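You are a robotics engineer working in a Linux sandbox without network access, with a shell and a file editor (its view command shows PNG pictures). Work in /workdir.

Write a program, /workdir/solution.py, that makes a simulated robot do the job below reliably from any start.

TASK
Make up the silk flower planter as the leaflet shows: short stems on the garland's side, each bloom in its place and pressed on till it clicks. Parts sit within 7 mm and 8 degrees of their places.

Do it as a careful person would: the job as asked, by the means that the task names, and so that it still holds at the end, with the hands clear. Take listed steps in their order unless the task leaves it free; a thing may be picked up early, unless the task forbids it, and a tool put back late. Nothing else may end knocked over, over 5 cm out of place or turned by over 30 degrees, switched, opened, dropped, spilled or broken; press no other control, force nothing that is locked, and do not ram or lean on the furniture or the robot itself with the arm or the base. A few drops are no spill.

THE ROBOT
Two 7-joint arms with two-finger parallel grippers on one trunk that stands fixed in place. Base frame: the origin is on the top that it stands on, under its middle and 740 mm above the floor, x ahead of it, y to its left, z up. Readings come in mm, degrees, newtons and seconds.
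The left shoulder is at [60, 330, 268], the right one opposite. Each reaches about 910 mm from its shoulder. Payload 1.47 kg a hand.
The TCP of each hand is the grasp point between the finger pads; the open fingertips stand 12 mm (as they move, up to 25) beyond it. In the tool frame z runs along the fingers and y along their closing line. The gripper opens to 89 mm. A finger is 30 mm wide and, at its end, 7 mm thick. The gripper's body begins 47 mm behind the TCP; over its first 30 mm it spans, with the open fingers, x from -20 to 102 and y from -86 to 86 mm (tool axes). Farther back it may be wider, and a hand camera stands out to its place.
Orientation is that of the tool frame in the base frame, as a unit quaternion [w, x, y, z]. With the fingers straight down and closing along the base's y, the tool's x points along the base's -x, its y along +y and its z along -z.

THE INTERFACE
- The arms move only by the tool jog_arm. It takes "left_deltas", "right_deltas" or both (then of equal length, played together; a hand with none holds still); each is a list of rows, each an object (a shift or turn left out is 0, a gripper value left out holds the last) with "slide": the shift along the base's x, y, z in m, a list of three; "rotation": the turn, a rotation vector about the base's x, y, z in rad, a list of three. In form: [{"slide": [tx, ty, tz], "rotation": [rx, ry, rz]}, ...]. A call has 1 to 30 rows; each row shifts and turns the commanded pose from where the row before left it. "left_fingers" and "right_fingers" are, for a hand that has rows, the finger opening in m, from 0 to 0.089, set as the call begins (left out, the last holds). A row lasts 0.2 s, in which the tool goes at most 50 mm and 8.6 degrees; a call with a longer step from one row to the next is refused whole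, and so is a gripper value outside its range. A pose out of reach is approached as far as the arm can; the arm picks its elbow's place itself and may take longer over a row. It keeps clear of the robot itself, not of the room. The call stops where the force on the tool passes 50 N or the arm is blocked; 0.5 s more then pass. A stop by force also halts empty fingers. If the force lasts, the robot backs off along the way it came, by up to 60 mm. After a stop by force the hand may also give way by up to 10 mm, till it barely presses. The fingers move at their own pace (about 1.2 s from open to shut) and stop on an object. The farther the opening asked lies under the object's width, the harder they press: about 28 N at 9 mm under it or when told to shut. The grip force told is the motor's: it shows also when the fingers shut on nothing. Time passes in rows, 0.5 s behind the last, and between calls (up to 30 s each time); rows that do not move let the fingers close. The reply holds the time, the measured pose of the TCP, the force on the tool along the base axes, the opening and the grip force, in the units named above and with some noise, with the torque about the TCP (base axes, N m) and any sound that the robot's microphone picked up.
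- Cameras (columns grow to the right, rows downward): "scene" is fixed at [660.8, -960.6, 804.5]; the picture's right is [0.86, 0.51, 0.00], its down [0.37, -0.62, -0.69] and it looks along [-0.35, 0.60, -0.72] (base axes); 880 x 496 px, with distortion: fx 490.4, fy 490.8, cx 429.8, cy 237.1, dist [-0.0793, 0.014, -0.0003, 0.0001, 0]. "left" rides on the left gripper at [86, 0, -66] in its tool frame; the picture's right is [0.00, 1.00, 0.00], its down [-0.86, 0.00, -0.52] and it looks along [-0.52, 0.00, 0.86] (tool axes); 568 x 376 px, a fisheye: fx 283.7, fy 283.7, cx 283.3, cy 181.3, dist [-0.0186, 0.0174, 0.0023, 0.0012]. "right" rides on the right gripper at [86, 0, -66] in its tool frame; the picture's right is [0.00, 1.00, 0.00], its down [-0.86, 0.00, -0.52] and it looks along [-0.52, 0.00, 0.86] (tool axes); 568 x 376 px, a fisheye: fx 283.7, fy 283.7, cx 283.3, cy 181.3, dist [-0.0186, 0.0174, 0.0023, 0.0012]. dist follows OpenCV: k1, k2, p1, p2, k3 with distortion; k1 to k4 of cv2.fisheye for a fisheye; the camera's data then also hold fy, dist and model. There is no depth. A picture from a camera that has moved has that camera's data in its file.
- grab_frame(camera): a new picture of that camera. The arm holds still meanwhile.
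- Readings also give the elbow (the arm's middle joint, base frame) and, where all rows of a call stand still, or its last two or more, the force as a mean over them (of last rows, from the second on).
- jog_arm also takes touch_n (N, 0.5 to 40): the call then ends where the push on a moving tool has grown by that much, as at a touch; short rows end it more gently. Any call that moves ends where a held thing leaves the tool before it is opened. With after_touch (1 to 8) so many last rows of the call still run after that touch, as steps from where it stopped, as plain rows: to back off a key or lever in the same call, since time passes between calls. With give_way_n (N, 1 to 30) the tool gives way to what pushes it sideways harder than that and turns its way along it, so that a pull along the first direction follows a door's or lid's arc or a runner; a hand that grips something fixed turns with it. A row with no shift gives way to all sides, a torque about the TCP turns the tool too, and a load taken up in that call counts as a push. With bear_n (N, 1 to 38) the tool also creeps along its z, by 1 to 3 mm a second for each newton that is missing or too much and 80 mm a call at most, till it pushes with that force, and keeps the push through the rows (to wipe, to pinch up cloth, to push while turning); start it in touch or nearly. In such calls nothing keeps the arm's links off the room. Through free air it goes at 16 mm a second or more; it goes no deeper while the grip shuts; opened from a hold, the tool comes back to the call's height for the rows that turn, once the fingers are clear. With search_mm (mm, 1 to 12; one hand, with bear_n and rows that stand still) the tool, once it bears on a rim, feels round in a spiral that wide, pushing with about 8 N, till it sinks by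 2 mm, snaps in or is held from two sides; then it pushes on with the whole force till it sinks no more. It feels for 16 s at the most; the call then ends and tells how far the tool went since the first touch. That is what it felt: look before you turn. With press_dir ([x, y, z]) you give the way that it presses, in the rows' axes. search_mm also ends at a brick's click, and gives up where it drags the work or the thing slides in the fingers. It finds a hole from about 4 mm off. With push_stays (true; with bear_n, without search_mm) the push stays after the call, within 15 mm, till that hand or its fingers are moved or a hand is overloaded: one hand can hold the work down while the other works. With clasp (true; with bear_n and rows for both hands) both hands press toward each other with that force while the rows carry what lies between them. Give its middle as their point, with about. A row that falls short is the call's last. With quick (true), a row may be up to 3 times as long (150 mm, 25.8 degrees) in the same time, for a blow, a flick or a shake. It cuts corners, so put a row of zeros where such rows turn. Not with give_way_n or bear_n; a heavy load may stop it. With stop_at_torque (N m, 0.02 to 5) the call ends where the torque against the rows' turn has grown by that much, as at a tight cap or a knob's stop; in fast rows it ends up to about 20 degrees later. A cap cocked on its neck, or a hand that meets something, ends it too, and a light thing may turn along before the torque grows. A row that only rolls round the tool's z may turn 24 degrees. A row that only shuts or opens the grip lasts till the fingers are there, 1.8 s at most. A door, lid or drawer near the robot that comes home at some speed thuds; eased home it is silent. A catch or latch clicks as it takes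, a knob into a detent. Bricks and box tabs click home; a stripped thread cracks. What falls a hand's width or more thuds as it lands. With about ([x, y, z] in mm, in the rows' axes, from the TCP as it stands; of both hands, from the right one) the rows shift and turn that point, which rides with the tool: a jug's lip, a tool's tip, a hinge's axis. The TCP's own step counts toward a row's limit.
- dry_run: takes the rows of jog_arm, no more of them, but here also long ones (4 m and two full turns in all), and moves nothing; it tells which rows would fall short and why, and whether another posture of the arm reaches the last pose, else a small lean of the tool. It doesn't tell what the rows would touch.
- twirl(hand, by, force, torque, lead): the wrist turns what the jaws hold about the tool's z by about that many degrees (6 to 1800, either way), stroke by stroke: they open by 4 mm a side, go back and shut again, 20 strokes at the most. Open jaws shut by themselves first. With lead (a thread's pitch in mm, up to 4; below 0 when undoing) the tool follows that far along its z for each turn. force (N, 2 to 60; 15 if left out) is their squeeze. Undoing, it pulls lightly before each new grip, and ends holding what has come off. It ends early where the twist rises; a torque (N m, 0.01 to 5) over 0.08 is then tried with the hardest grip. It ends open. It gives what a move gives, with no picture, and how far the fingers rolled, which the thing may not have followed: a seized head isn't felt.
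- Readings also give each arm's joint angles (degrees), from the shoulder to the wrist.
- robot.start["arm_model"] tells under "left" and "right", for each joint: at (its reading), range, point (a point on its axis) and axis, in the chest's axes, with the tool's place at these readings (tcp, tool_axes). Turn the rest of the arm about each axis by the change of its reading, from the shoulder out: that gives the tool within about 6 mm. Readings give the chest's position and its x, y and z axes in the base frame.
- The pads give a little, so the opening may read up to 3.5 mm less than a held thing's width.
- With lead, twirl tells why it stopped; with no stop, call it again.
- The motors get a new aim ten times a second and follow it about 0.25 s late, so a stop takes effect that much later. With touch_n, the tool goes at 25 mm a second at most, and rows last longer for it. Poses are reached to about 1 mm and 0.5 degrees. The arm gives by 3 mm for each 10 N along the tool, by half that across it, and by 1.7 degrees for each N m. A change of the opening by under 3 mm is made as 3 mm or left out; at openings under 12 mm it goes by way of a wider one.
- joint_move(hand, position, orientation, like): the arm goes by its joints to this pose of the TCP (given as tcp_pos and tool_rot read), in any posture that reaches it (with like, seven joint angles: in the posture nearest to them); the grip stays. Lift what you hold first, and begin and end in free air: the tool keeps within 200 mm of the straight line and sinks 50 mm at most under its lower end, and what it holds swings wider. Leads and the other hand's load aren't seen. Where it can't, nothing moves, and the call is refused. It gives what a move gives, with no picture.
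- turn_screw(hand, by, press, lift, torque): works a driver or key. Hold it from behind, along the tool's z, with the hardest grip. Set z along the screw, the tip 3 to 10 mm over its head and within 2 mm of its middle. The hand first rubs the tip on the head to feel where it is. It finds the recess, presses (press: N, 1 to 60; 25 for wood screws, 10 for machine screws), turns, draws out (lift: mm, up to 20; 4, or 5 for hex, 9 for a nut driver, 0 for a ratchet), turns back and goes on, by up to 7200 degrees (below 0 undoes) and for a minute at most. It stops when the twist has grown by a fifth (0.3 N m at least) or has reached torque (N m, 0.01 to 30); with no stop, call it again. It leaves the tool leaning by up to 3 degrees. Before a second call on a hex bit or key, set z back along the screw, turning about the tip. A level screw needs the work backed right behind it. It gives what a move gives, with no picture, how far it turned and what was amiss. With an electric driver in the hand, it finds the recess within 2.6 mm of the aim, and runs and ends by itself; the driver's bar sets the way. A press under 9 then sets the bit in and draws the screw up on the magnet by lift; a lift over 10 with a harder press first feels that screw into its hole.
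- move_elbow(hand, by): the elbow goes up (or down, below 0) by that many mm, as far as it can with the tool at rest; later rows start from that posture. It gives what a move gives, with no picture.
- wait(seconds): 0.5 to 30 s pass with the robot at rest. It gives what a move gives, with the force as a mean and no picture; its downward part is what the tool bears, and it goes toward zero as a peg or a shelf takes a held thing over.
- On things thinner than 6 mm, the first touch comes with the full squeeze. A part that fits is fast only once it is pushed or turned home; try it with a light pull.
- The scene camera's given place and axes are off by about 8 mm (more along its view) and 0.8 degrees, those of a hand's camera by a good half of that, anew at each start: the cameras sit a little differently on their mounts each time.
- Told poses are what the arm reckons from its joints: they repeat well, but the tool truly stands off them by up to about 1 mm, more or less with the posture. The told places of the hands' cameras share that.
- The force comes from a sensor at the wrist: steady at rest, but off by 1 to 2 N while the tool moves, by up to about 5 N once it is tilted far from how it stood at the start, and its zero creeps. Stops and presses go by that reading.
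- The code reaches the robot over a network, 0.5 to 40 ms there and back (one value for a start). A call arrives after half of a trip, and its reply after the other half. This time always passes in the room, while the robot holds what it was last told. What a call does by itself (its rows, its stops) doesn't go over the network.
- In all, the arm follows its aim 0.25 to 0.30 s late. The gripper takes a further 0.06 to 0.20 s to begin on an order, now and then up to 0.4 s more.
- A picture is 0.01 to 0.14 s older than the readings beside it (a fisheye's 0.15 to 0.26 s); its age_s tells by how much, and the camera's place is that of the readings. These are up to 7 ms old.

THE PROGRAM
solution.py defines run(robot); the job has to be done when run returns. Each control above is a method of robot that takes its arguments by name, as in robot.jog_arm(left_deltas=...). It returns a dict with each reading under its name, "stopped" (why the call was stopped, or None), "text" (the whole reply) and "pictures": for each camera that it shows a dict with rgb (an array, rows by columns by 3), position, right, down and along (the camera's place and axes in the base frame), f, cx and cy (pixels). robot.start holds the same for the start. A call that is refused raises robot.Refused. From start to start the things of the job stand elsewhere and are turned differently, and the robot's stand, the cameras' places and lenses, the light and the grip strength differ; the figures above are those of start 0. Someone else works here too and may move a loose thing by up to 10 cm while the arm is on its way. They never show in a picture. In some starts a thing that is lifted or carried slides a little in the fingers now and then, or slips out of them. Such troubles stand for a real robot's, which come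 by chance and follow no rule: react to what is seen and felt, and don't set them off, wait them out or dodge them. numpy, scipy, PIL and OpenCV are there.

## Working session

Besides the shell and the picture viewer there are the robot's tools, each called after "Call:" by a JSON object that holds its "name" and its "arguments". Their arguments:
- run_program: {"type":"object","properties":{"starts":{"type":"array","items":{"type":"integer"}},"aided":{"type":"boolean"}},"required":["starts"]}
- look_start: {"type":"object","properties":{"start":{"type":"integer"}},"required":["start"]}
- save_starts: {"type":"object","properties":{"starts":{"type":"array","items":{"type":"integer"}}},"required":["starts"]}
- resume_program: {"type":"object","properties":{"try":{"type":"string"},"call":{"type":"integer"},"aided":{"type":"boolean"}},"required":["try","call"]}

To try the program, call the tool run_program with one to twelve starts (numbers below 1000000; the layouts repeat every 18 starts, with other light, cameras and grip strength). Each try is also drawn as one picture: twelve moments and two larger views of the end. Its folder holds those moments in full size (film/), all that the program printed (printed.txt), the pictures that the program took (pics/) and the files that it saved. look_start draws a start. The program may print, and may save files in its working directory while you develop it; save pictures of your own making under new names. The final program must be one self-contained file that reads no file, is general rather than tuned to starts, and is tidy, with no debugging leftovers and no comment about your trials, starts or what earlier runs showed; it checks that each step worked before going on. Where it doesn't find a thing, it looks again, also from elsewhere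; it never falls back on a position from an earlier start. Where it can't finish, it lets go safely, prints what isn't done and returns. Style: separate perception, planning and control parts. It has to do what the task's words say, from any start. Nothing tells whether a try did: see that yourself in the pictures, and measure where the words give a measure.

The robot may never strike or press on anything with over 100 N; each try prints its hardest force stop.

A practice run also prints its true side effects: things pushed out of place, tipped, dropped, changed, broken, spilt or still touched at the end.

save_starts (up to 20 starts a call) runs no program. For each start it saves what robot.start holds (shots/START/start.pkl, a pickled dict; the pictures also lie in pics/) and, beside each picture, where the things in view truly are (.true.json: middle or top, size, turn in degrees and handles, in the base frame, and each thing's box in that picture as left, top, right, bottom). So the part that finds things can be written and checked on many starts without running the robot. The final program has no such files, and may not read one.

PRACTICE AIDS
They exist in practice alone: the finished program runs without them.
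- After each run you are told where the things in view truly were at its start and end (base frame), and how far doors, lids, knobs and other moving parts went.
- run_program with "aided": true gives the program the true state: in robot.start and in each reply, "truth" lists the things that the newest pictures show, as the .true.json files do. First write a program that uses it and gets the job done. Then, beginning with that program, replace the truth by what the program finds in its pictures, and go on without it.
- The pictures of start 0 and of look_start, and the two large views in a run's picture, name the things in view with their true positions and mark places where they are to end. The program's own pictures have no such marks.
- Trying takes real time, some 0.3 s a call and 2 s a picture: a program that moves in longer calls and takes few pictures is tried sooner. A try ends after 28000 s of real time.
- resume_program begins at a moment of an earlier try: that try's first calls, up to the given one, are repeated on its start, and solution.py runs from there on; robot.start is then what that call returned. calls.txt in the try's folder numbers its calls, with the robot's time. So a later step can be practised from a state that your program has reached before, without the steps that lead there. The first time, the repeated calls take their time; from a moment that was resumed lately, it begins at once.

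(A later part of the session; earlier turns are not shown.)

View /workdir/tmp/a.png

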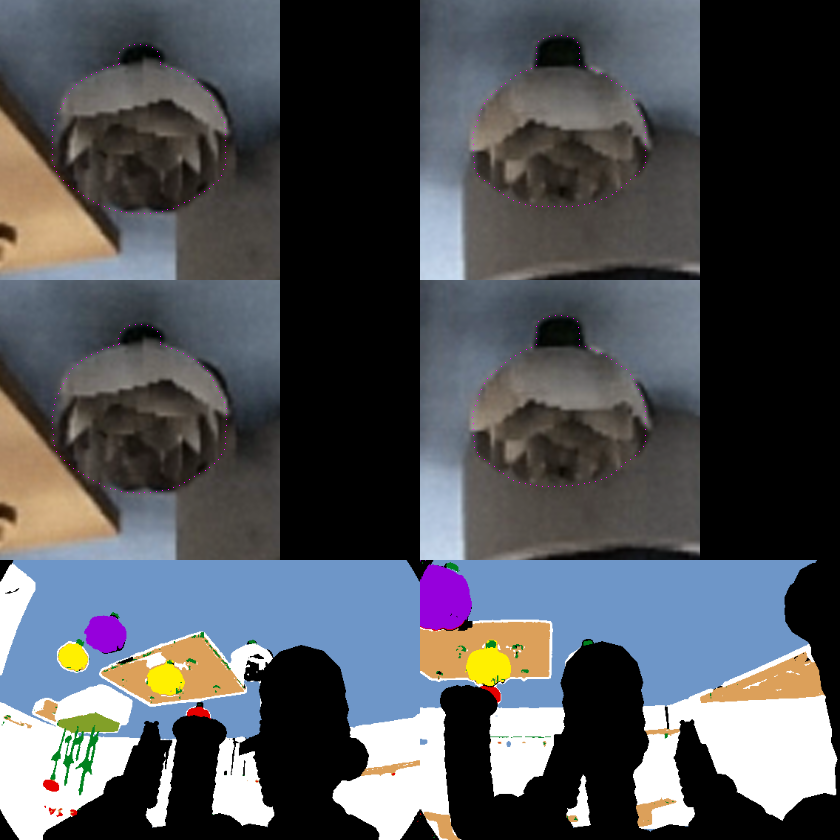

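```bash
cd /workdir && ls && wc -l src/*.py && cat build.sh && cat src/a_head.py src/b_kit.py src/c_view.py
```

```text
__pycache__
build.sh
pics
runs
shots
solution.py
src
src_bak1
src_bak2
src_bak3
src_bak4
src_bak5
src_bak6
start0
tmp
   126 src/a_head.py
   286 src/b_kit.py
   191 src/c_view.py
   294 src/d_fit.py
   231 src/e_find.py
   197 src/f_scene.py
    71 src/k_kin.py
    47 src/l_body.py
   104 src/m_world.py
   126 src/n_route.py
    91 src/o_look.py
   439 src/p_grasp.py
   151 src/r_rig.py
   496 src/s_job.py
  2850 total
#!/bin/bash
cd /workdir; cat "$@" > solution.py; python3 -m py_compile solution.py
"""Make up the silk flower planter with a two-armed robot.

Units are mm, degrees and newtons; places are in the base frame unless said otherwise.
The file has four parts: geometry, perception, planning and control.
"""
import copy
import itertools
import weakref
from collections import Counter
from dataclasses import dataclass, field, replace

import cv2
import numpy as np
from scipy import ndimage, optimize
from scipy.spatial.distance import cdist
from scipy.spatial.transform import Rotation

UP = np.array([0.0, 0.0, 1.0])
HANDS = ("left", "right")
RANDOM = np.random.default_rng(0)


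class Trouble(Exception):
    """A step did not work out; the text says what was seen or felt."""


class NoWay(Trouble):
    """An arm can't get to where it should, though it has touched nothing."""


# ======================================================================================
# Geometry
# ======================================================================================

def unit(v):
    v = np.asarray(v, float)
    return v / np.maximum(np.linalg.norm(v, axis=-1, keepdims=True), 1e-12)


def norm(v):
    return np.linalg.norm(v, axis=-1)


def grid(*axes):
    return np.stack(np.meshgrid(*axes, indexing="ij"), -1).astype(float)


def heading(degrees):
    """The level unit vector at this angle from the base's x."""
    a = np.radians(degrees)
    return np.stack([np.cos(a), np.sin(a), np.zeros_like(a)], -1)


def bearing(v):
    return np.degrees(np.arctan2(v[1], v[0]))


def level(v):
    return np.asarray(v, float) * [1.0, 1.0, 0.0]


def turn(axis, degrees):
    return Rotation.from_rotvec(unit(axis) * np.radians(degrees)).as_matrix()


def angle_between(a, b):
    return np.degrees(np.arccos(np.clip(np.sum(unit(a) * unit(b), -1), -1, 1)))


def turn_between(a, b):
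    """The smallest turn that takes direction a to direction b."""
    return turn(np.cross(a, b), angle_between(a, b))


def axes_from(z, x):
    """Right-handed axes (as columns) with this z, and x as near to the given one as can be."""
    z = unit(z)
    x = unit(np.asarray(x, float) - z * np.dot(x, z))
    return np.column_stack([x, np.cross(z, x), z])


class Pose:
    """A rigid placement: origin p and axes R (as columns)."""

    def __init__(self, p=(0, 0, 0), R=np.eye(3)):
        self.p, self.R = np.array(p, float), np.array(R, float)

    def __mul__(self, other):
        return Pose(self.p + self.R @ other.p, self.R @ other.R)

    def inverse(self):
        return Pose(-self.R.T @ self.p, self.R.T)

    def out(self, points):
        """From this frame to its parent."""
        return np.asarray(points, float) @ self.R.T + self.p

    def into(self, points):
        """From the parent to this frame."""
        return (np.asarray(points, float) - self.p) @ self.R

    def shifted(self, shift):
        return Pose(self.p + shift, self.R)

    def turned(self, R, about):
        return Pose(about + R @ (self.p - about), R @ self.R)

    def gap(self, other):
        """Distance and angle to another pose."""
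        angle = Rotation.from_matrix(other.R @ self.R.T).magnitude()
        return norm(other.p - self.p), np.degrees(angle)

    def toward(self, other, share):
        spin = Rotation.from_matrix(other.R @ self.R.T).as_rotvec()
        return Pose(self.p + share * (other.p - self.p),
                    Rotation.from_rotvec(share * spin).as_matrix() @ self.R)

    def nudged(self, six):
        """Shifted (mm) and turned (degrees) by six small numbers in its own axes."""
        return self * Pose(six[:3], Rotation.from_rotvec(np.radians(six[3:])).as_matrix())


def upright(p, yaw):
    return Pose(p, turn(UP, yaw))


# The kit. Boxes are length, width and height; their frame stands under their middle, x along them.
SIZES = {"planter": (270.0, 76.0, 52.0), "holder": (250.0, 56.0, 62.0), "block": (170.0, 104.0, 36.0),
         "board": (190.0, 125.0, 10.0)}
PLANTER_WALL = 8.0
PLANTER_FLOOR = 8.0
HOLES = np.array([(x, -16.0 * (-1) ** i, SIZES["holder"][2]) for i, x in enumerate(np.linspace(-105, 105, 6))])
HOLE_DEPTH = 45.0
LEAFLET = np.array([420.0, 297.0])
LEAFLET_LEAN = 27.0
STEM_LENGTH = {"long": 179.0, "short": 124.0}
STEM_FOOT = 48.0
PIN = 9.0
BLOOMS = ("red", "white", "yellow", "purple")
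BLOOM_HEIGHT = 40.0
BLOOM_WIDTH = 44.0
BLOOM_WAIST = 27.0
UPRIGHT, ON_ITS_SIDE, UPSIDE_DOWN = 0, 52, 180
BLOOM_RESTS = {UPRIGHT: BLOOM_WAIST, ON_ITS_SIDE: 20.5, UPSIDE_DOWN: 13.0}  # the waist's height, by lean
SOCKET = [(0, 5.5), (9, 5.5)]
PETALS = [(9.5, 7), (12, 13), (18, 19), (25, 21.5), (33, 21), (39, 14)]

# What the leaflet shows, step by step: the part for each hole. The holder's -y is the garland's side.
STEPS = [{None: "holder"}, {1: "long", 3: "long", 5: "long"}, {0: "short", 2: "short", 4: "short"},
         {1: "red", 3: "white", 5: "red"}, {0: "yellow", 2: "purple", 4: "yellow"}]

# Colour classes, one bit each. A pixel with none shows nothing that can be told.
TABLE, WHITE, WOOD, OLIVE, GREEN, RED, YELLOW, PURPLE = (1 << bit for bit in range(8))
PALE, BACKGROUND = WHITE | WOOD, TABLE | WHITE | WOOD
COLOURS = {"planter": PALE, "holder": OLIVE | GREEN, "block": PALE, "board": PALE, "leaflet": 255 ^ TABLE,
           "long": GREEN, "short": GREEN, "red": RED, "white": WHITE, "yellow": YELLOW, "purple": PURPLE}


class Box:
    def __init__(self, pose, low, high):
        low, high = np.array(low, float), np.array(high, float)
        self.pose, self.half = pose * Pose((low + high) / 2), (high - low) / 2
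        reach = np.abs(self.pose.R) @ self.half
        self.bounds = self.pose.p - reach, self.pose.p + reach

    @classmethod
    def standing(cls, pose, size):
        return cls(pose, (-size[0] / 2, -size[1] / 2, 0), (size[0] / 2, size[1] / 2, size[2]))

    def corners(self):
        return self.pose.out(self.half * list(itertools.product((-1, 1), repeat=3)))

    def distance(self, points):
        over = np.abs(self.pose.into(points)) - self.half
        return norm(np.maximum(over, 0)) + np.minimum(over.max(-1), 0)

    def crossed(self, eye, points):
        """Where the lines of sight to the points enter the box, as shares of their lengths; infinite if never."""
        start = self.pose.into(eye)
        run = self.pose.into(points) - start + 1e-9
        a, b = (-self.half - start) / run, (self.half - start) / run
        enter, leave = np.minimum(a, b).max(-1), np.maximum(a, b).min(-1)
        return np.where((enter < leave) & (leave > 0), enter, np.inf)


class Turned:
    """A solid of revolution, given by its radius along its axis."""

    def __init__(self, foot, axis, outline):
        self.foot, self.axis, self.outline = np.array(foot, float), unit(axis), np.array(outline, float)
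        ends = self.foot + np.outer(self.outline[[0, -1], 0], self.axis)
        radius = self.outline[:, 1].max()
        self.bounds = ends.min(0) - radius, ends.max(0) + radius

    def corners(self):
        ring = heading(np.arange(0, 360, 15.0)) @ axes_from(self.axis, (0.36, 0.48, 0.8)).T
        return np.vstack([self.foot + along * self.axis + radius * ring for along, radius in self.outline])

    def distance(self, points):
        along = (points - self.foot) @ self.axis
        flat = np.stack([along, norm(points - self.foot - along[:, None] * self.axis)], -1)
        rim = np.vstack([self.outline[0] * [1, 0], self.outline, self.outline[-1] * [1, 0]])
        start, run = rim[:-1], np.diff(rim, axis=0)
        offset = flat[:, None] - start
        share = np.clip((offset * run).sum(-1) / np.maximum((run * run).sum(-1), 1e-9), 0, 1)
        gap = norm(offset - share[..., None] * run).min(1)
        inside = flat[:, 1] < np.interp(along, *self.outline.T, left=-1, right=-1)
        return np.where(inside, -gap, gap)


class Foliage(Turned):
    """Where a stem's leaves may be. They fill little of it."""


class Balls:
    def __init__(self, spheres):
        self.centres, self.radii = spheres[:, :3], spheres[:, 3]
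        self.bounds = (self.centres - self.radii[:, None]).min(0), (self.centres + self.radii[:, None]).max(0)

    def distance(self, points):
        return (cdist(points, self.centres) - self.radii).min(1)


FAR = 45.0


def clearance(solids, centres, radii):
    """The gap between each sphere and the nearest solid, FAR at the most."""
    points, reach = centres.reshape(-1, 3), np.broadcast_to(radii, centres.shape[:-1]).ravel()
    gaps = np.full(len(points), FAR)
    low, high = (points - (reach + FAR)[:, None]).T.copy(), (points + (reach + FAR)[:, None]).T.copy()
    for solid in solids:
        near = np.flatnonzero((low[2] < solid.bounds[1][2]) & (high[2] > solid.bounds[0][2]))
        for k in (0, 1):
            near = near[(low[k, near] < solid.bounds[1][k]) & (high[k, near] > solid.bounds[0][k])]
        if len(near):
            gaps[near] = np.minimum(gaps[near], solid.distance(points[near]) - reach[near])
    return gaps.reshape(centres.shape[:-1])


def beads(*corners, spacing=0.7):
    """Spheres (x, y, z, radius) strung along a line of such spheres."""
    corners = np.array(corners, float)
    strung = [corners[:1]]
    for a, b in zip(corners, corners[1:]):
        count = int(np.ceil(norm(b[:3] - a[:3]) / (spacing * (a[3] + b[3]) / 2)))
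        strung.append(np.linspace(a, b, count + 1)[1:])
    return np.vstack(strung)


def placed_spheres(spheres, pose):
    return np.column_stack([pose.out(spheres[:, :3]), spheres[:, 3]])


@dataclass(eq=False)
class Crate:
    """The planter, the holder (seated once it is in the planter), a wooden rack, or the leaflet
    (its frame is under its front edge, y to its back)."""
    kind: str
    pose: Pose
    seated: bool = False

    @property
    def middle(self):
        return self.box.pose.p

    @property
    def lean(self):
        return angle_between(self.pose.R[:, 2], UP)

    @property
    def overturned(self):
        return self.lean > 50

    @property
    def box(self):
        if self.kind == "leaflet":
            return Box.standing(self.pose * Pose(R=turn((1, 0, 0), -LEAFLET_LEAN)), (LEAFLET[0], 2, LEAFLET[1]))
        return Box.standing(self.pose, SIZES[self.kind])

    def walls(self):
        """What can't be seen through."""
        if self.kind != "planter":
            return [self.box]
        x, y, z = np.array(SIZES["planter"]) * [0.5, 0.5, 1]
        return [Box(self.pose, low, high) for low, high in (
            ((-x, -y, 0), (x, PLANTER_WALL - y, z)), ((-x, y - PLANTER_WALL, 0), (x, y, z)),
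            ((-x, -y, 0), (PLANTER_WALL - x, y, z)), ((x - PLANTER_WALL, -y, 0), (x, y, z)),
            ((-x, -y, 0), (x, y, PLANTER_FLOOR)))]

    def solids(self):
        """What can't be moved through: that takes in the board's pegs and the leaflet's stand."""
        if self.kind == "board":
            return [self.box] + [Turned(self.pose.out((x, y, 0)), UP, [(0, 6), (17, 6), (17.1, 2), (25, 2)])
                                 for x in (-62, 0, 62) for y in (-32, 32)]
        if self.kind == "leaflet":
            return [Box(self.box.pose, -self.box.half - 4, self.box.half + [4, 150, 4])]
        return self.walls()

    def pieces(self):
        """Convex pieces to look for, each with its colours and how exactly it is known."""
        if self.seated:
            x, y, z = np.array(SIZES["holder"]) * [0.5, 0.5, 1]
            return [(Box(self.pose, (-x, -y, SIZES["planter"][2] - PLANTER_FLOOR), (x, y, z)), OLIVE, 0.8)]
        return [(self.box, COLOURS[self.kind], 0.4)]

    def probes(self):
        """Points that show its colour from all sides."""
        return self.box.pose.out(0.85 * self.box.half * grid((-1, -0.5, 0, 0.5, 1), (-1, 0, 1), (0, 1)).reshape(-1, 3))

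    def spheres(self):
        length, width, height = SIZES[self.kind]
        end, side = length / 2 - 12, width / 2 - 12
        rows = [beads((-end, y, z, 16), (end, y, z, 16), spacing=1.4) for y in (-side, side) for z in (13, height - 13)]
        return placed_spheres(np.vstack(rows), self.pose)

    def placed(self, pose):
        return replace(self, pose=pose * self.pose)

    def rolled(self, degrees):
        """Turned about its long axis."""
        return self.placed(Pose().turned(turn(self.pose.R[:, 0], degrees), self.middle))

    def frames(self):
        """Its frame, and the others in which it looks the same."""
        return [self.pose * upright((0, 0, 0), yaw) for yaw in (0, 180)]

    def motion_to(self, other):
        return min(other.frames(), key=lambda frame: frame.gap(self.pose)[1]) * self.pose.inverse()


@dataclass(eq=False)
class Part:
    """A stem or a bloom: where its lower end is and which way it points from there."""
    kind: str
    foot: np.ndarray
    axis: np.ndarray

    @property
    def is_stem(self):
        return self.kind in STEM_LENGTH

    @property
    def length(self):
        return STEM_LENGTH.get(self.kind, BLOOM_HEIGHT)

    @property
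    def tip(self):
        return self.at(self.length)

    @property
    def middle(self):
        return self.at(self.length / 2 if self.is_stem else BLOOM_WAIST)

    @property
    def lean(self):
        return angle_between(self.axis, UP)

    @property
    def overturned(self):
        return not self.is_stem and self.lean > 110

    def at(self, along):
        return self.foot + np.multiply.outer(along, self.axis)

    def _turned(self, outline):
        return Turned(self.foot, self.axis, outline)

    def leaves(self):
        return Foliage(self.foot, self.axis, [(self.length - 70, 3), (self.length - 42, 22), (self.length - 39, 22)])

    def solids(self):
        if not self.is_stem:
            return [self._turned(SOCKET + PETALS)]
        end = self.length
        return [self._turned([(0, 4), (STEM_FOOT, 4), (STEM_FOOT + 1, 3), (end - 15, 3), (end - 12, 5), (end - PIN, 5),
                              (end - PIN + 0.1, 2), (end, 2)]), self.leaves()]

    def pieces(self):
        """Convex pieces to look for, each with its colours and how exactly it is known."""
        if not self.is_stem:
            return [(self._turned(PETALS), COLOURS[self.kind], 1.2), (self._turned(SOCKET), GREEN | OLIVE, 0.4)]
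        end = self.length
        outlines = [[(0, 1.5), (2, 3), (5, 4), (STEM_FOOT, 4)], [(STEM_FOOT, 3), (end - 68, 3)],
                    [(end - 45, 3), (end - 14, 3)], [(end - 14, 3), (end - 11, 5), (end - PIN, 5)],
                    [(end - PIN, 2), (end - 2, 2), (end, 0.8)]]
        return [(self._turned(outline), GREEN, 0.25) for outline in outlines]

    def probes(self):
        """Points that show its colour from all sides."""
        if self.is_stem:
            return self.at(np.linspace(8, self.length - 12, 14))
        return self.middle + 7 * grid(*[(-1, 1)] * 3).reshape(-1, 3)

    def spheres(self):
        if self.is_stem:
            return np.vstack([beads((*self.at(4.0), 4), (*self.at(self.length - 4), 4), spacing=2),
                              [(*self.at(self.length - 48), 20)]])
        return np.array([(*self.at(5.5), 5.5), (*self.at(BLOOM_WAIST), 22)])

    def placed(self, pose):
        return Part(self.kind, pose.out(self.foot), pose.R @ self.axis)

    def frames(self):
        """Frames at its foot, with z along it, all round. The first has a level x."""
        first = Pose(self.foot, axes_from(self.axis, np.cross(UP, self.axis) + [0, 1e-6, 0]))
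        return [first * upright((0, 0, 0), roll) for roll in np.arange(0, 360, 7.5)]

    def motion_to(self, other):
        return Pose(other.foot, turn_between(self.axis, other.axis)) * Pose(-self.foot)


# ======================================================================================
# Perception
# ======================================================================================

class Camera:
    """What is learnt about a camera: its place on the tool, how it sits off that, and how the table looks to it."""
    DOUBT = np.array([4, 4, 8, 0.5, 0.5, 0.5])

    def __init__(self):
        self.mount = None
        self.correction = np.zeros(6)
        self.table_tints = []
        self.views = weakref.WeakSet()

    @property
    def plausible(self):
        return np.all(np.abs(self.correction) < 3.5 * self.DOUBT)

    def correct(self, correction):
        self.correction = correction
        for view in self.views:
            view.renew()


def tints(rgb):
    """Lightness, blueness and greenness on a logarithmic scale."""
    r, g, b = np.moveaxis(np.log(rgb + 6), -1, 0)
    return np.stack([g, b - r, g - (r + b) / 2], -1)


def table_tint(tint):
    """The tint of the table: the commonest one among the bluest pixels."""
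    lit = tint[tint[:, 0] > np.percentile(tint[:, 0], 90) - 1.0]
    usual = np.median(lit[lit[:, 1] > np.percentile(lit[:, 1], 92) - 0.1], 0)
    for _ in range(3):
        usual = np.median(lit[np.abs(lit[:, 1] - usual[1]) < 0.09], 0)
    return usual


def colour_classes(tint, near_robot):
    """The class of each pixel, from its tint less the table's."""
    light, blue, green = np.moveaxis(tint, -1, 0)
    rules = [((green > 0.15) & (green > -0.85 * blue), GREEN), ((green > 0.15) & (green > -0.42 * blue), OLIVE),
             ((green < -0.18) & (blue < green), RED), (green < -0.18, PURPLE),
             ((blue < -0.75) & (green > 0.33 + 0.17 * np.maximum(blue, -1.3)), YELLOW),
             (light < np.where(near_robot, -1.1, -1.8), 0),
             (blue < -0.57 + 0.35 * np.clip(light, -0.3, 0.35), WOOD), (blue < -0.15, WHITE)]
    return np.select(*zip(*rules), TABLE).astype(np.uint8)


def with_stems(classes, ground_classes, contrast):
    """Stems blur into their ground: thin lines count as green if they are olive, or darker and greener than it."""
    broad = cv2.morphologyEx((classes == OLIVE).astype(np.uint8), cv2.MORPH_OPEN, np.ones((7, 7)))
    olive = (classes == OLIVE) & (cv2.dilate(broad, np.ones((3, 3))) == 0)
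    dark = (contrast[..., 0] < -0.25) & (contrast[..., 2] > 0.06) & (ground_classes & BACKGROUND > 0)
    return np.where(olive | dark & (classes & (BACKGROUND | YELLOW) > 0), GREEN, classes).astype(np.uint8)


class View:
    """One picture with its camera and the spheres that stand for the robot and its load, which are blanked out.

    A hand's picture also has the pose of its tool and the spheres of its gripper."""

    def __init__(self, picture, camera, robot_spheres, tool=None, gripper=None):
        self.rgb = np.asarray(picture["rgb"], np.float32)
        self.size = np.array(self.rgb.shape[1::-1])
        self.focal = np.array([picture["f"], picture.get("fy", picture["f"])])
        self.centre = np.array([picture["cx"], picture["cy"]])
        self.lens = np.array([*picture.get("dist", ()), 0, 0, 0, 0, 0], float)
        self.fisheye = picture.get("model") == "fisheye"
        axes = np.column_stack([picture["right"], picture["down"], picture["along"]])
        self.told = Pose(picture["position"], Rotation.from_matrix(axes).as_matrix())
        if tool is not None:
            camera.mount = tool.into(self.told.p) if camera.mount is None else camera.mount
            self.told = Pose(tool.out(camera.mount), self.told.R)
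        self.camera, self.robot_spheres, self.tool, self.gripper = camera, robot_spheres, tool, gripper
        smooth = cv2.GaussianBlur(self.rgb, (0, 0), 0.7)
        self.tint, self.ground_tint = tints(smooth), tints(cv2.morphologyEx(smooth, cv2.MORPH_CLOSE, np.ones((9, 9))))
        camera.views.add(self)
        self.renew()

    def renew(self):
        """Take in what is now known about the camera."""
        self.pose = self.told.nudged(self.camera.correction)
        self.hidden = self.covered(self.robot_spheres) | (self.rgb.max(-1) < 3)
        if len(self.camera.table_tints) < 7:
            self.camera.table_tints.append(table_tint(self.tint[~self.hidden][::9]))
        usual = np.percentile(self.camera.table_tints, 60, axis=0)
        near_robot = cv2.dilate(self.hidden.astype(np.uint8), np.ones((41, 41))) > 0
        classes = [colour_classes(tint - usual.astype(np.float32), near_robot) for tint in (self.tint, self.ground_tint)]
        self.classes = with_stems(*classes, self.tint - self.ground_tint) * ~self.hidden

    def bare(self):
        """The same picture for what is at the fingers, where nothing but the gripper can be in the way."""
        view = copy.copy(self)
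        view.robot_spheres = self.gripper
        view.renew()
        return view

    def _bent(self, angle):
        """The distance from the picture's middle, in focal lengths, of rays at this angle to the camera's axis."""
        k = self.lens
        if self.fisheye:
            return angle * np.polyval([k[3], k[2], k[1], k[0], 1], np.minimum(angle, 1.4) ** 2)
        slope = np.tan(np.minimum(angle, 1.3))
        return slope * np.polyval([k[4], k[1], k[0], 1], np.minimum(slope, 1.5) ** 2)

    def pixels(self, points, pose=None):
        local = (pose or self.pose).into(points)
        aside = np.maximum(np.hypot(local[..., 0], local[..., 1]), 1e-9)
        scale = self._bent(np.arctan2(aside, local[..., 2])) / aside
        return local[..., :2] * scale[..., None] * self.focal + self.centre

    def on_level(self, pixels, height, pose=None):
        """Where the rays of these pixels meet a level plane."""
        pose = pose or self.pose
        flat = (np.asarray(pixels, float) - self.centre) / self.focal
        angles = np.linspace(0, 1.3, 400)
        angle = np.interp(norm(flat), self._bent(angles), angles)[..., None]
        rays = np.concatenate([unit(flat) * np.sin(angle), np.cos(angle)], -1) @ pose.R.T
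        return pose.p + rays * ((height - pose.p[2]) / np.minimum(rays[..., 2], -1e-3))[..., None]

    def read(self, image, pixels):
        """The nearest values of an image as large as the picture; 0 outside."""
        x, y = np.rint(pixels[..., 0]).astype(int), np.rint(pixels[..., 1]).astype(int)
        inside = (x >= 0) & (y >= 0) & (x < self.size[0]) & (y < self.size[1])
        return image[y * inside, x * inside] * inside

    def colours(self, pixels):
        """Colours between the pixels, for a table of places."""
        return cv2.remap(self.rgb, pixels.astype(np.float32), None, cv2.INTER_LINEAR)

    def covered(self, spheres):
        """The pixels that these spheres hide."""
        offsets, radii = spheres[:, :3] - self.pose.p, spheres[:, 3]
        distances = norm(offsets)
        ahead = (distances > radii + 12) & (offsets @ self.pose.R[:, 2] > 0.1 * distances)
        offsets, radii = offsets[ahead], radii[ahead] / np.sqrt(1 - (radii / distances)[ahead] ** 2)
        across = unit(np.cross(offsets, self.pose.R[:, 0]))
        sides = np.stack([across, np.cross(unit(offsets), across)], 1) * radii[:, None, None]
        rims = self.pixels(self.pose.p + offsets[:, None] + heading(np.arange(0, 360, 30.0))[:, :2] @ sides)
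        mask = np.zeros(self.rgb.shape[:2], np.uint8)
        for rim in np.rint(np.clip(rims, -3000, 3000)).astype(np.int32):
            cv2.fillConvexPoly(mask, rim, 1)
        return mask > 0

    def behind(self, points, walls):
        """Which points lie behind one of the boxes."""
        reach = 1 - 1.5 / norm(points - self.pose.p)
        return np.any([wall.crossed(self.pose.p, points) < reach for wall in walls] + [reach > 1], 0)


@dataclass
class Table:
    """The frame has its x along the wall and its y toward it. The top spans low to high; the wall is at high y."""
    frame: Pose
    low: np.ndarray
    high: np.ndarray

    def holds(self, points, margin=0.0):
        local = self.frame.into(points)[..., :2]
        return np.all((local > self.low + margin) & (local < self.high - margin), -1)

    def wall(self, doubt=45.0):
        return Box(self.frame, (-2000, self.high[1] - doubt, -300), (2000, 2000, 1500))

    def points(self, step, heights=(0.0,)):
        return self.frame.out(grid(*(np.arange(low, high, step) for low, high in zip(self.low, self.high)), heights))


def find_table(view):
    """The table's top, from the straight edges of its colour. The wall stands at the nearer edge ahead."""
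    blue = cv2.morphologyEx((view.classes == TABLE).astype(np.uint8), cv2.MORPH_OPEN, np.ones((7, 7)))
    patches = [c[:, 0] for c in cv2.findContours(blue, cv2.RETR_EXTERNAL, cv2.CHAIN_APPROX_NONE)[0]
               if cv2.contourArea(c) > 1500]
    if not patches:
        raise Trouble("the table is not in the picture")
    pixels = np.vstack(patches)
    points = view.on_level(pixels, 0.0)
    true_edge = np.all((pixels > 3) & (pixels < view.size - 4), 1)
    yaws = np.arange(0, 360, 0.5)
    reach = points @ heading(yaws).T
    extent = np.percentile(reach, 98, axis=0)
    support = (np.abs(reach[true_edge] - extent) < 10).sum(0)
    sides = np.argmax(support.reshape(4, -1).sum(0)) + np.arange(4) * len(yaws) // 4
    wall = min((k for k in sides if heading(yaws[k])[0] > 0.3), key=lambda k: extent[k])
    frame = upright((0, 0, 0), yaws[wall] - 90)
    low, high = np.percentile(frame.into(points)[:, :2], [1, 99], axis=0)
    return Table(frame, low, np.array([high[0], extent[wall]]))
```

```bash
cd /workdir && cat src/d_fit.py
```

```text
RANGE = 640.0


def shown(views, points, walls=(), grow=0):
    """The colour classes that each view shows at the points, and within so many pixels of them."""
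    table = np.zeros((len(views), *points.shape[:-1]), np.uint8)
    for row, view in zip(table, views):
        classes = view.classes
        for axis in (0, 1):
            classes = np.bitwise_or.reduce([np.roll(classes, by, axis) for by in range(-grow, grow + 1)])
        row[...] = view.read(classes * (view.classes > 0), view.pixels(points)) * (norm(points - view.pose.p) < RANGE)
        if walls:
            row[row > 0] *= ~view.behind(points[row > 0], walls)
    return table


def votes(classes, colours, against=BACKGROUND):
    """For each point, how many views show one of the colours there and how many show that it isn't."""
    return (classes & colours > 0).sum(0), ((classes & colours == 0) & (classes & against > 0)).sum(0)


def silhouette(eye, pieces, spacing):
    """Points along the joint outline of convex pieces (each given by its corners) as seen from the eye,
    the ways that lead out of it there, and the number of each point's piece."""
    middle = np.vstack(pieces).mean(0)
    frame = Pose(eye, axes_from(middle - eye, (0.48, 0.6, 0.64)))
    if min(frame.into(corners)[:, 2].min() for corners in pieces) < 10:
        return np.zeros((0, 3)), np.zeros((0, 3)), np.zeros(0, int)

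    def flattened(points):
        local = frame.into(points)
        return local[:, :2] / local[:, 2:] * norm(middle - eye)

    rows, rims = [], []
    for number, corners in enumerate(pieces):
        flat = flattened(corners)
        ring = cv2.convexHull(flat.astype(np.float32), returnPoints=False)[:, 0]
        ring = np.append(ring, ring[0])
        travelled = np.concatenate([[0], np.cumsum(norm(np.diff(flat[ring], axis=0)) + 1e-6)])
        at = np.interp(np.arange(spacing / 2, travelled[-1], spacing), travelled, np.arange(len(ring)))
        a, b = corners[ring[at.astype(int)]], corners[ring[at.astype(int) + 1]]
        rows.append(np.column_stack([a + (at % 1)[:, None] * (b - a), b - a, np.full(len(at), number)]))
        rims.append(flat[ring])
    rows = np.vstack(rows)
    points, numbers = rows[:, :3], rows[:, 6].astype(int)
    normals = unit(np.cross(rows[:, 3:6], points - eye))
    beside, outer = flattened(points + 1.5 * normals), np.ones(len(points), bool)
    for rim in rims:
        run, offset = np.diff(rim, axis=0), beside[:, None] - rim[:-1]
        outer &= np.any(run[:, 0] * offset[..., 1] < run[:, 1] * offset[..., 0], 1)
    return points[outer], normals[outer], numbers[outer]


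def edges(view, points, normals, colours, reach):
    """How far out along the normals the colours end (nan where they don't), and the size of a pixel there."""
    pixel = norm(points - view.pose.p) / view.focal[0]
    half = int(min(2 * reach / pixel.min(), 60)) + 7
    offsets = np.arange(-half, half + 1) * pixel[:, None] / 2
    pixels = view.pixels(points[:, None] + offsets[..., None] * normals[:, None])
    classes = view.read(view.classes, pixels)
    inside = classes & colours[:, None] > 0
    outside = (classes > 0) & ~inside
    k = np.arange(3, 2 * half - 4)
    ends = inside[:, k] & inside[:, k - 2] & ~inside[:, k + 1] & outside[:, k + 2] & outside[:, k + 4]
    at = k[np.argmin(np.where(ends, np.abs(k - half), np.inf), 1)]
    rows = np.arange(len(points))[:, None]
    profile = view.colours(pixels[rows, at[:, None] + np.arange(-3, 5)])
    contrast = profile[:, :1] - profile[:, -1:]
    share = ((profile - profile[:, -1:]) * contrast).sum(-1) / ((contrast ** 2).sum(-1) + 1e-6)
    found = offsets[rows[:, 0], at] + (np.clip(share, 0, 1).sum(1) - 3.5) * pixel / 2
    return np.where(ends.any(1), found, np.nan), pixel


def outline_offsets(thing, views, walls, reach):
    """Rows of point, normal, offset of the edge found there, and its uncertainty, over all outlines in view."""
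    solids, colours, exactness = zip(*thing.pieces())
    pieces, colours, exactness = [solid.corners() for solid in solids], np.array(colours), np.array(exactness)
    probes = np.vstack([corners[::max(len(corners) // 8, 1)] for corners in pieces] + [thing.middle])
    rows = [np.zeros((0, 8))]
    for view in views:
        if norm(thing.middle - view.pose.p) > RANGE or not view.read(view.classes, view.pixels(probes)).any():
            continue
        spacing = 8.0 if isinstance(thing, Crate) else min(norm(thing.middle - view.pose.p) / 75, 2.5)
        points, normals, numbers = silhouette(view.pose.p, pieces, spacing)
        clear = ~view.behind(points, walls)
        for out in (-1.5, 2.5):
            clear &= view.read(view.classes, view.pixels(points + out * normals)) > 0
        if clear.any():
            points, normals, numbers = points[clear], normals[clear], numbers[clear]
            offsets, pixel = edges(view, points, normals, colours[numbers], reach)
            rows.append(np.column_stack([points, normals, offsets, np.hypot(exactness[numbers], 0.5 * pixel)]))
    return np.vstack(rows)


ON_TABLE = (20, 20, 1e-3, 1e-3, 1e-3, 10)
ANYHOW = (10, 10, 10, 15, 15, 15)


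def effects(rows, pose):
    """How far the outline's points move out for each mm and degree that it is moved along and about the pose's axes."""
    points, normals = rows[:, :3], rows[:, 3:6]
    return np.column_stack([normals @ pose.R, np.radians(np.cross(points - pose.p, normals) @ pose.R)])


def robust_step(J, offsets, sigma, reach, doubt, moved):
    """The step that explains most of the offsets, for unknowns that have already been moved within their doubt."""
    prior, step = np.diag(1.0 / np.square(doubt)), np.zeros(len(doubt))
    for tolerance in (reach / 2, reach / 3, reach / 5, reach / 8):
        weights = 0.2 / sigma ** 2 / (1 + ((offsets - J @ step) / np.maximum(1.5 * sigma, tolerance)) ** 2)
        step = np.linalg.solve(J.T * weights @ J + prior, J.T @ (weights * offsets) - prior @ moved)
    return step


def fit(thing, views, walls=(), doubt=ANYHOW, pivot=None, reaches=(8, 5, 3, 2)):
    """The thing moved till its outlines meet the edges in the pictures, and the share of them that then do.

    Its place is in doubt by so many mm and degrees along and about the pivot's axes. Blur may make it look
    thicker or thinner all round, which is fitted along with them."""
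    pivot = pivot or Pose(thing.middle)
    moved, share = np.zeros(7), 0.0
    for reach in reaches:
        now = pivot.nudged(moved[:6])
        rows = outline_offsets(thing.placed(now * pivot.inverse()), views, walls, reach)
        found = rows[np.isfinite(rows[:, 6])]
        if len(found) < 12:
            return thing, 0.0
        J, offsets, sigma = np.column_stack([effects(found, now), np.ones(len(found))]), found[:, 6] - moved[6], found[:, 7]
        step = robust_step(J, offsets, sigma, reach, [*doubt, 0.3], moved)
        moved += step
        share = (np.abs(offsets - J @ step + moved[6] - np.clip(moved[6], -0.5, 0.5)) < 2.5 * sigma).sum() / (len(rows) + 10)
    return thing.placed(pivot.nudged(moved[:6]) * pivot.inverse()), share


def fit_camera(views, things):
    """Correct the views' camera by the outlines of things whose places are known. Returns how many points tell."""
    camera, found = views[0].camera, []
    doubt = np.concatenate([camera.DOUBT] + [(0.8, 0.8, 0.8, 0.5, 0.5, 0.5)] * len(things))
    for reach in (12, 7, 4, 2.5):
        blocks, found = [], []
        for (number, thing), view in itertools.product(enumerate(things, 1), views):
            walls = [wall for crate in things if isinstance(crate, Crate) and crate is not thing for wall in crate.walls()]
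            rows = outline_offsets(thing, [view], walls, reach)
            found.append(rows[np.isfinite(rows[:, 6])])
            blocks.append(np.zeros((len(found[-1]), len(doubt))))
            blocks[-1][:, :6] = -effects(found[-1], view.pose)
            blocks[-1][:, 6 * number:6 * number + 6] = effects(found[-1], Pose(thing.middle))
        found, moved = np.vstack(found), np.pad(camera.correction, (0, len(doubt) - 6))
        camera.correct(camera.correction + robust_step(np.vstack(blocks), found[:, 6], found[:, 7], reach, doubt, moved)[:6])
    return len(found)


def rectangle_matches(evidence, step, inside, outside, yaws):
    """The best places (score, cell, yaw) for a rectangle on evidence of 1 with its rim on evidence of -1."""
    radius = int(np.abs(outside).max() * 1.25 / step) + 2
    offsets = grid(*[np.arange(-radius, radius + 1) * step] * 2, [0])[:, :, 0]
    scores = []
    for yaw in yaws:
        x, y, _ = np.moveaxis(offsets @ turn(UP, yaw), -1, 0)
        within, rim = ((x > x0) & (x < x1) & (y > y0) & (y < y1) for x0, x1, y0, y1 in (inside, outside))
        kernel = within / within.sum() - (rim & ~within) / (rim & ~within).sum()
        scores.append(cv2.filter2D(evidence, -1, kernel / 2, borderType=cv2.BORDER_CONSTANT))
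    best = np.max(scores, 0)
    peaks = np.argwhere((best == ndimage.maximum_filter(best, 17)) & (best > 0.4))
    return sorted(((best[i, j], (i, j), yaws[np.argmax([score[i, j] for score in scores])]) for i, j in peaks), reverse=True)[:3]


def find_crate(kind, views, table, walls=(), floor=0.0, least=0.95):
    """A crate, by its outline in the views laid together at the height of its top; None if it isn't seen."""
    if kind == "leaflet":
        height, x, yaws = 0.0, LEAFLET[0] / 2, range(-90, 90, 3)
        inside, outside = (-x, x, 0, 60), (-x - 25, x + 25, -25, 60)
    else:
        height, x, y, yaws = floor + SIZES[kind][2], SIZES[kind][0] / 2, SIZES[kind][1] / 2, range(0, 180, 3)
        inside, outside = (-x, x, -y, y), (-x - 14, x + 14, -y - 14, y + 14)
    cells = table.points(5.0, [height])[:, :, 0]
    yes, no = votes(shown(views, cells, walls), {"planter": WHITE, "holder": OLIVE}.get(kind, COLOURS[kind]),
                    TABLE if kind == "planter" else BACKGROUND)
    found = []
    for score, cell, yaw in rectangle_matches((yes - 3 * no) / np.maximum(yes + 3 * no, 1), 5.0, inside, outside, yaws):
        crate = Crate(kind, Pose(level(cells[cell]) + floor * UP, table.frame.R @ turn(UP, yaw)), floor > 0)
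        crate, share = fit(crate, views, walls, ON_TABLE, reaches=(12, 6, 3))
        found.append((score + share, crate))
    worth, crate = max(found, key=lambda pair: pair[0], default=(0, None))
    return crate if worth > least else None


def find_holes(view, holder, reach):
    """The holder's empty holes that show in the view: their numbers and pixels."""
    numbers, pixels = [], []
    offsets = grid(*[np.arange(-reach - 9, reach + 9.1, 0.5)] * 2, [0])[:, :, 0] @ holder.pose.R.T
    for number, hole in enumerate(holder.pose.out(HOLES)):
        sight = view.pose.p - hole
        if norm(sight) > 520 or angle_between(sight, holder.pose.R[:, 2]) > 66:
            continue
        patch = view.pixels(hole + offsets)
        light, classes = view.colours(patch)[..., 1], view.read(view.classes, patch)
        if (classes == OLIVE).mean() < 0.3:
            continue
        top = ndimage.grey_closing(ndimage.gaussian_filter(light, 1.5), 35) + 1
        blobs, count = ndimage.label(light < 0.55 * top)
        spots = []
        for label in range(1, count + 1):
            blob = blobs == label
            if not 30 < blob.sum() / 4 < 95:
                continue
            reach_out = ndimage.distance_transform_edt(~blob) / 2
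            rim = (reach_out > 2.5) & (reach_out < 4)
            darkness = np.clip(0.85 - light / top, 0, 0.55) * (reach_out < 2)
            centre = np.tensordot(darkness, offsets, 2) / darkness.sum()
            if (classes[rim] == OLIVE).mean() > 0.75 and norm(offsets[blob] - centre).max() < 6.5 and norm(centre) < reach:
                spots.append(centre)
        if spots:
            numbers.append(number)
            pixels.append(view.pixels(hole + min(spots, key=norm)))
    return numbers, np.array(pixels)


def fit_holes(holder, views, cameras=(), reach=6.0, doubt=ON_TABLE):
    """The holder placed by its holes, and how many were seen. The cameras named are corrected along with it."""
    sightings = [(view, *find_holes(view, holder, reach)) for view in views]
    sightings = [sighting for sighting in sightings if sighting[1]]
    count = sum(len(numbers) for _, numbers, _ in sightings)
    if count < 2:
        return holder, count
    top = Pose(SIZES["holder"][2] * UP)
    scale = np.concatenate([doubt] + [camera.DOUBT for camera in cameras])

    def pose_for(six):
        return (holder.pose * top).nudged(six) * top.inverse()

    def misses(x):
        corrections = dict(zip(cameras, (x * scale)[6:].reshape(-1, 6)))
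        rows = [x]
        for view, numbers, pixels in sightings:
            eye = view.told.nudged(corrections.get(view.camera, view.camera.correction))
            holes = pose_for((x * scale)[:6]).out(HOLES[numbers])
            sigma = 0.15 + 0.25 * view.focal[0] / norm(holes - eye.p)
            rows.append(((view.pixels(holes, eye) - pixels) / sigma[:, None]).ravel())
        return np.concatenate(rows)

    start = np.concatenate([np.zeros(6)] + [camera.correction for camera in cameras]) / scale
    found = optimize.least_squares(misses, start, loss="soft_l1", f_scale=2.0).x * scale
    for camera, correction in zip(cameras, found[6:].reshape(-1, 6)):
        camera.correct(correction)
    return replace(holder, pose=pose_for(found[:6])), count


def fit_rim(planter, views):
    """The planter placed by the bright top of its walls."""
    x, y, z = np.array(SIZES["planter"]) * [0.5, 0.5, 1] - [PLANTER_WALL / 2, PLANTER_WALL / 2, 0]
    marks = [(side * np.array([a, b, 0]) + z * UP, side * np.array(out)) for side in (-1, 1) for a, b, out in
             [(a, y, (0, 1, 0)) for a in np.linspace(8 - x, x - 8, 40)] + [(x, b, (1, 0, 0)) for b in np.linspace(8 - y, y - 8, 16)]]
    points, normals = np.array(marks, float).transpose(1, 0, 2)
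    step, half = 0.25, int(PLANTER_WALL / 2 / 0.25)
    offsets = np.arange(-16, 16.1, step)
    response = np.zeros((len(points), len(offsets)))
    for view in views:
        pixels = view.pixels(planter.pose.out(points[:, None] + offsets[:, None] * normals[:, None]))
        slope = ndimage.gaussian_filter1d(np.log(view.colours(pixels)[..., 0] + 6), 3, order=1)
        slope *= ndimage.minimum_filter1d(view.read(view.classes, pixels), 13) > 0
        response += np.roll(np.maximum(slope, 0), half, 1) + np.roll(np.maximum(-slope, 0), -half, 1)
    effect = np.column_stack([normals[:, :2], np.radians(np.cross(points, normals)[:, 2])])
    best = np.zeros(3)
    for spread in (1.0, 0.15):
        moves = best + spread * grid(*[np.linspace(-reach, reach, 17) for reach in (5, 5, 2)]).reshape(-1, 3)
        cells = np.rint((moves @ effect.T - offsets[0]) / step).astype(int)
        best = moves[np.argmax(response[np.arange(len(points)), cells].sum(1) - 1e-3 * norm(moves) ** 2)]
    return Crate("planter", planter.pose * upright((*best[:2], 0), best[2]))


def garland_shares(planter, views, walls):
    """For the planter's -y and +y wall, the share of it that is painted blue; nan where no view shows it well."""
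    shares = []
    for side in (-1, 1):
        points = planter.pose.out(grid(np.arange(-90, 90), [side * (SIZES["planter"][1] / 2 + 0.3)], np.arange(12, 46)).reshape(-1, 3))
        seen = []
        for view in views:
            pixels = view.pixels(points)
            clear = (view.read(view.classes, pixels) & (TABLE | PALE | PURPLE) > 0) & ~view.behind(points, walls)
            sight = view.pose.p - points.mean(0)
            if clear.mean() > 0.5 and norm(sight) < 420 and angle_between(sight, side * planter.pose.R[:, 1]) < 62:
                blue = view.read(view.tint[..., 1], pixels)[clear]
                seen.append((blue > np.median(blue) + 0.2).mean())
        shares.append(np.mean(seen) if seen else np.nan)
    return shares


def presence(thing, views, walls):
    """From -1 where the views show that a thing is not there to 1 where they show its colour; 0 where they don't tell."""
    against = TABLE if isinstance(thing, Crate) else BACKGROUND
    yes, no = votes(shown(views, thing.probes(), walls, grow=2), COLOURS[thing.kind], against)
    return (yes.sum() - no.sum()) / (yes.sum() + no.sum() + 6)
```

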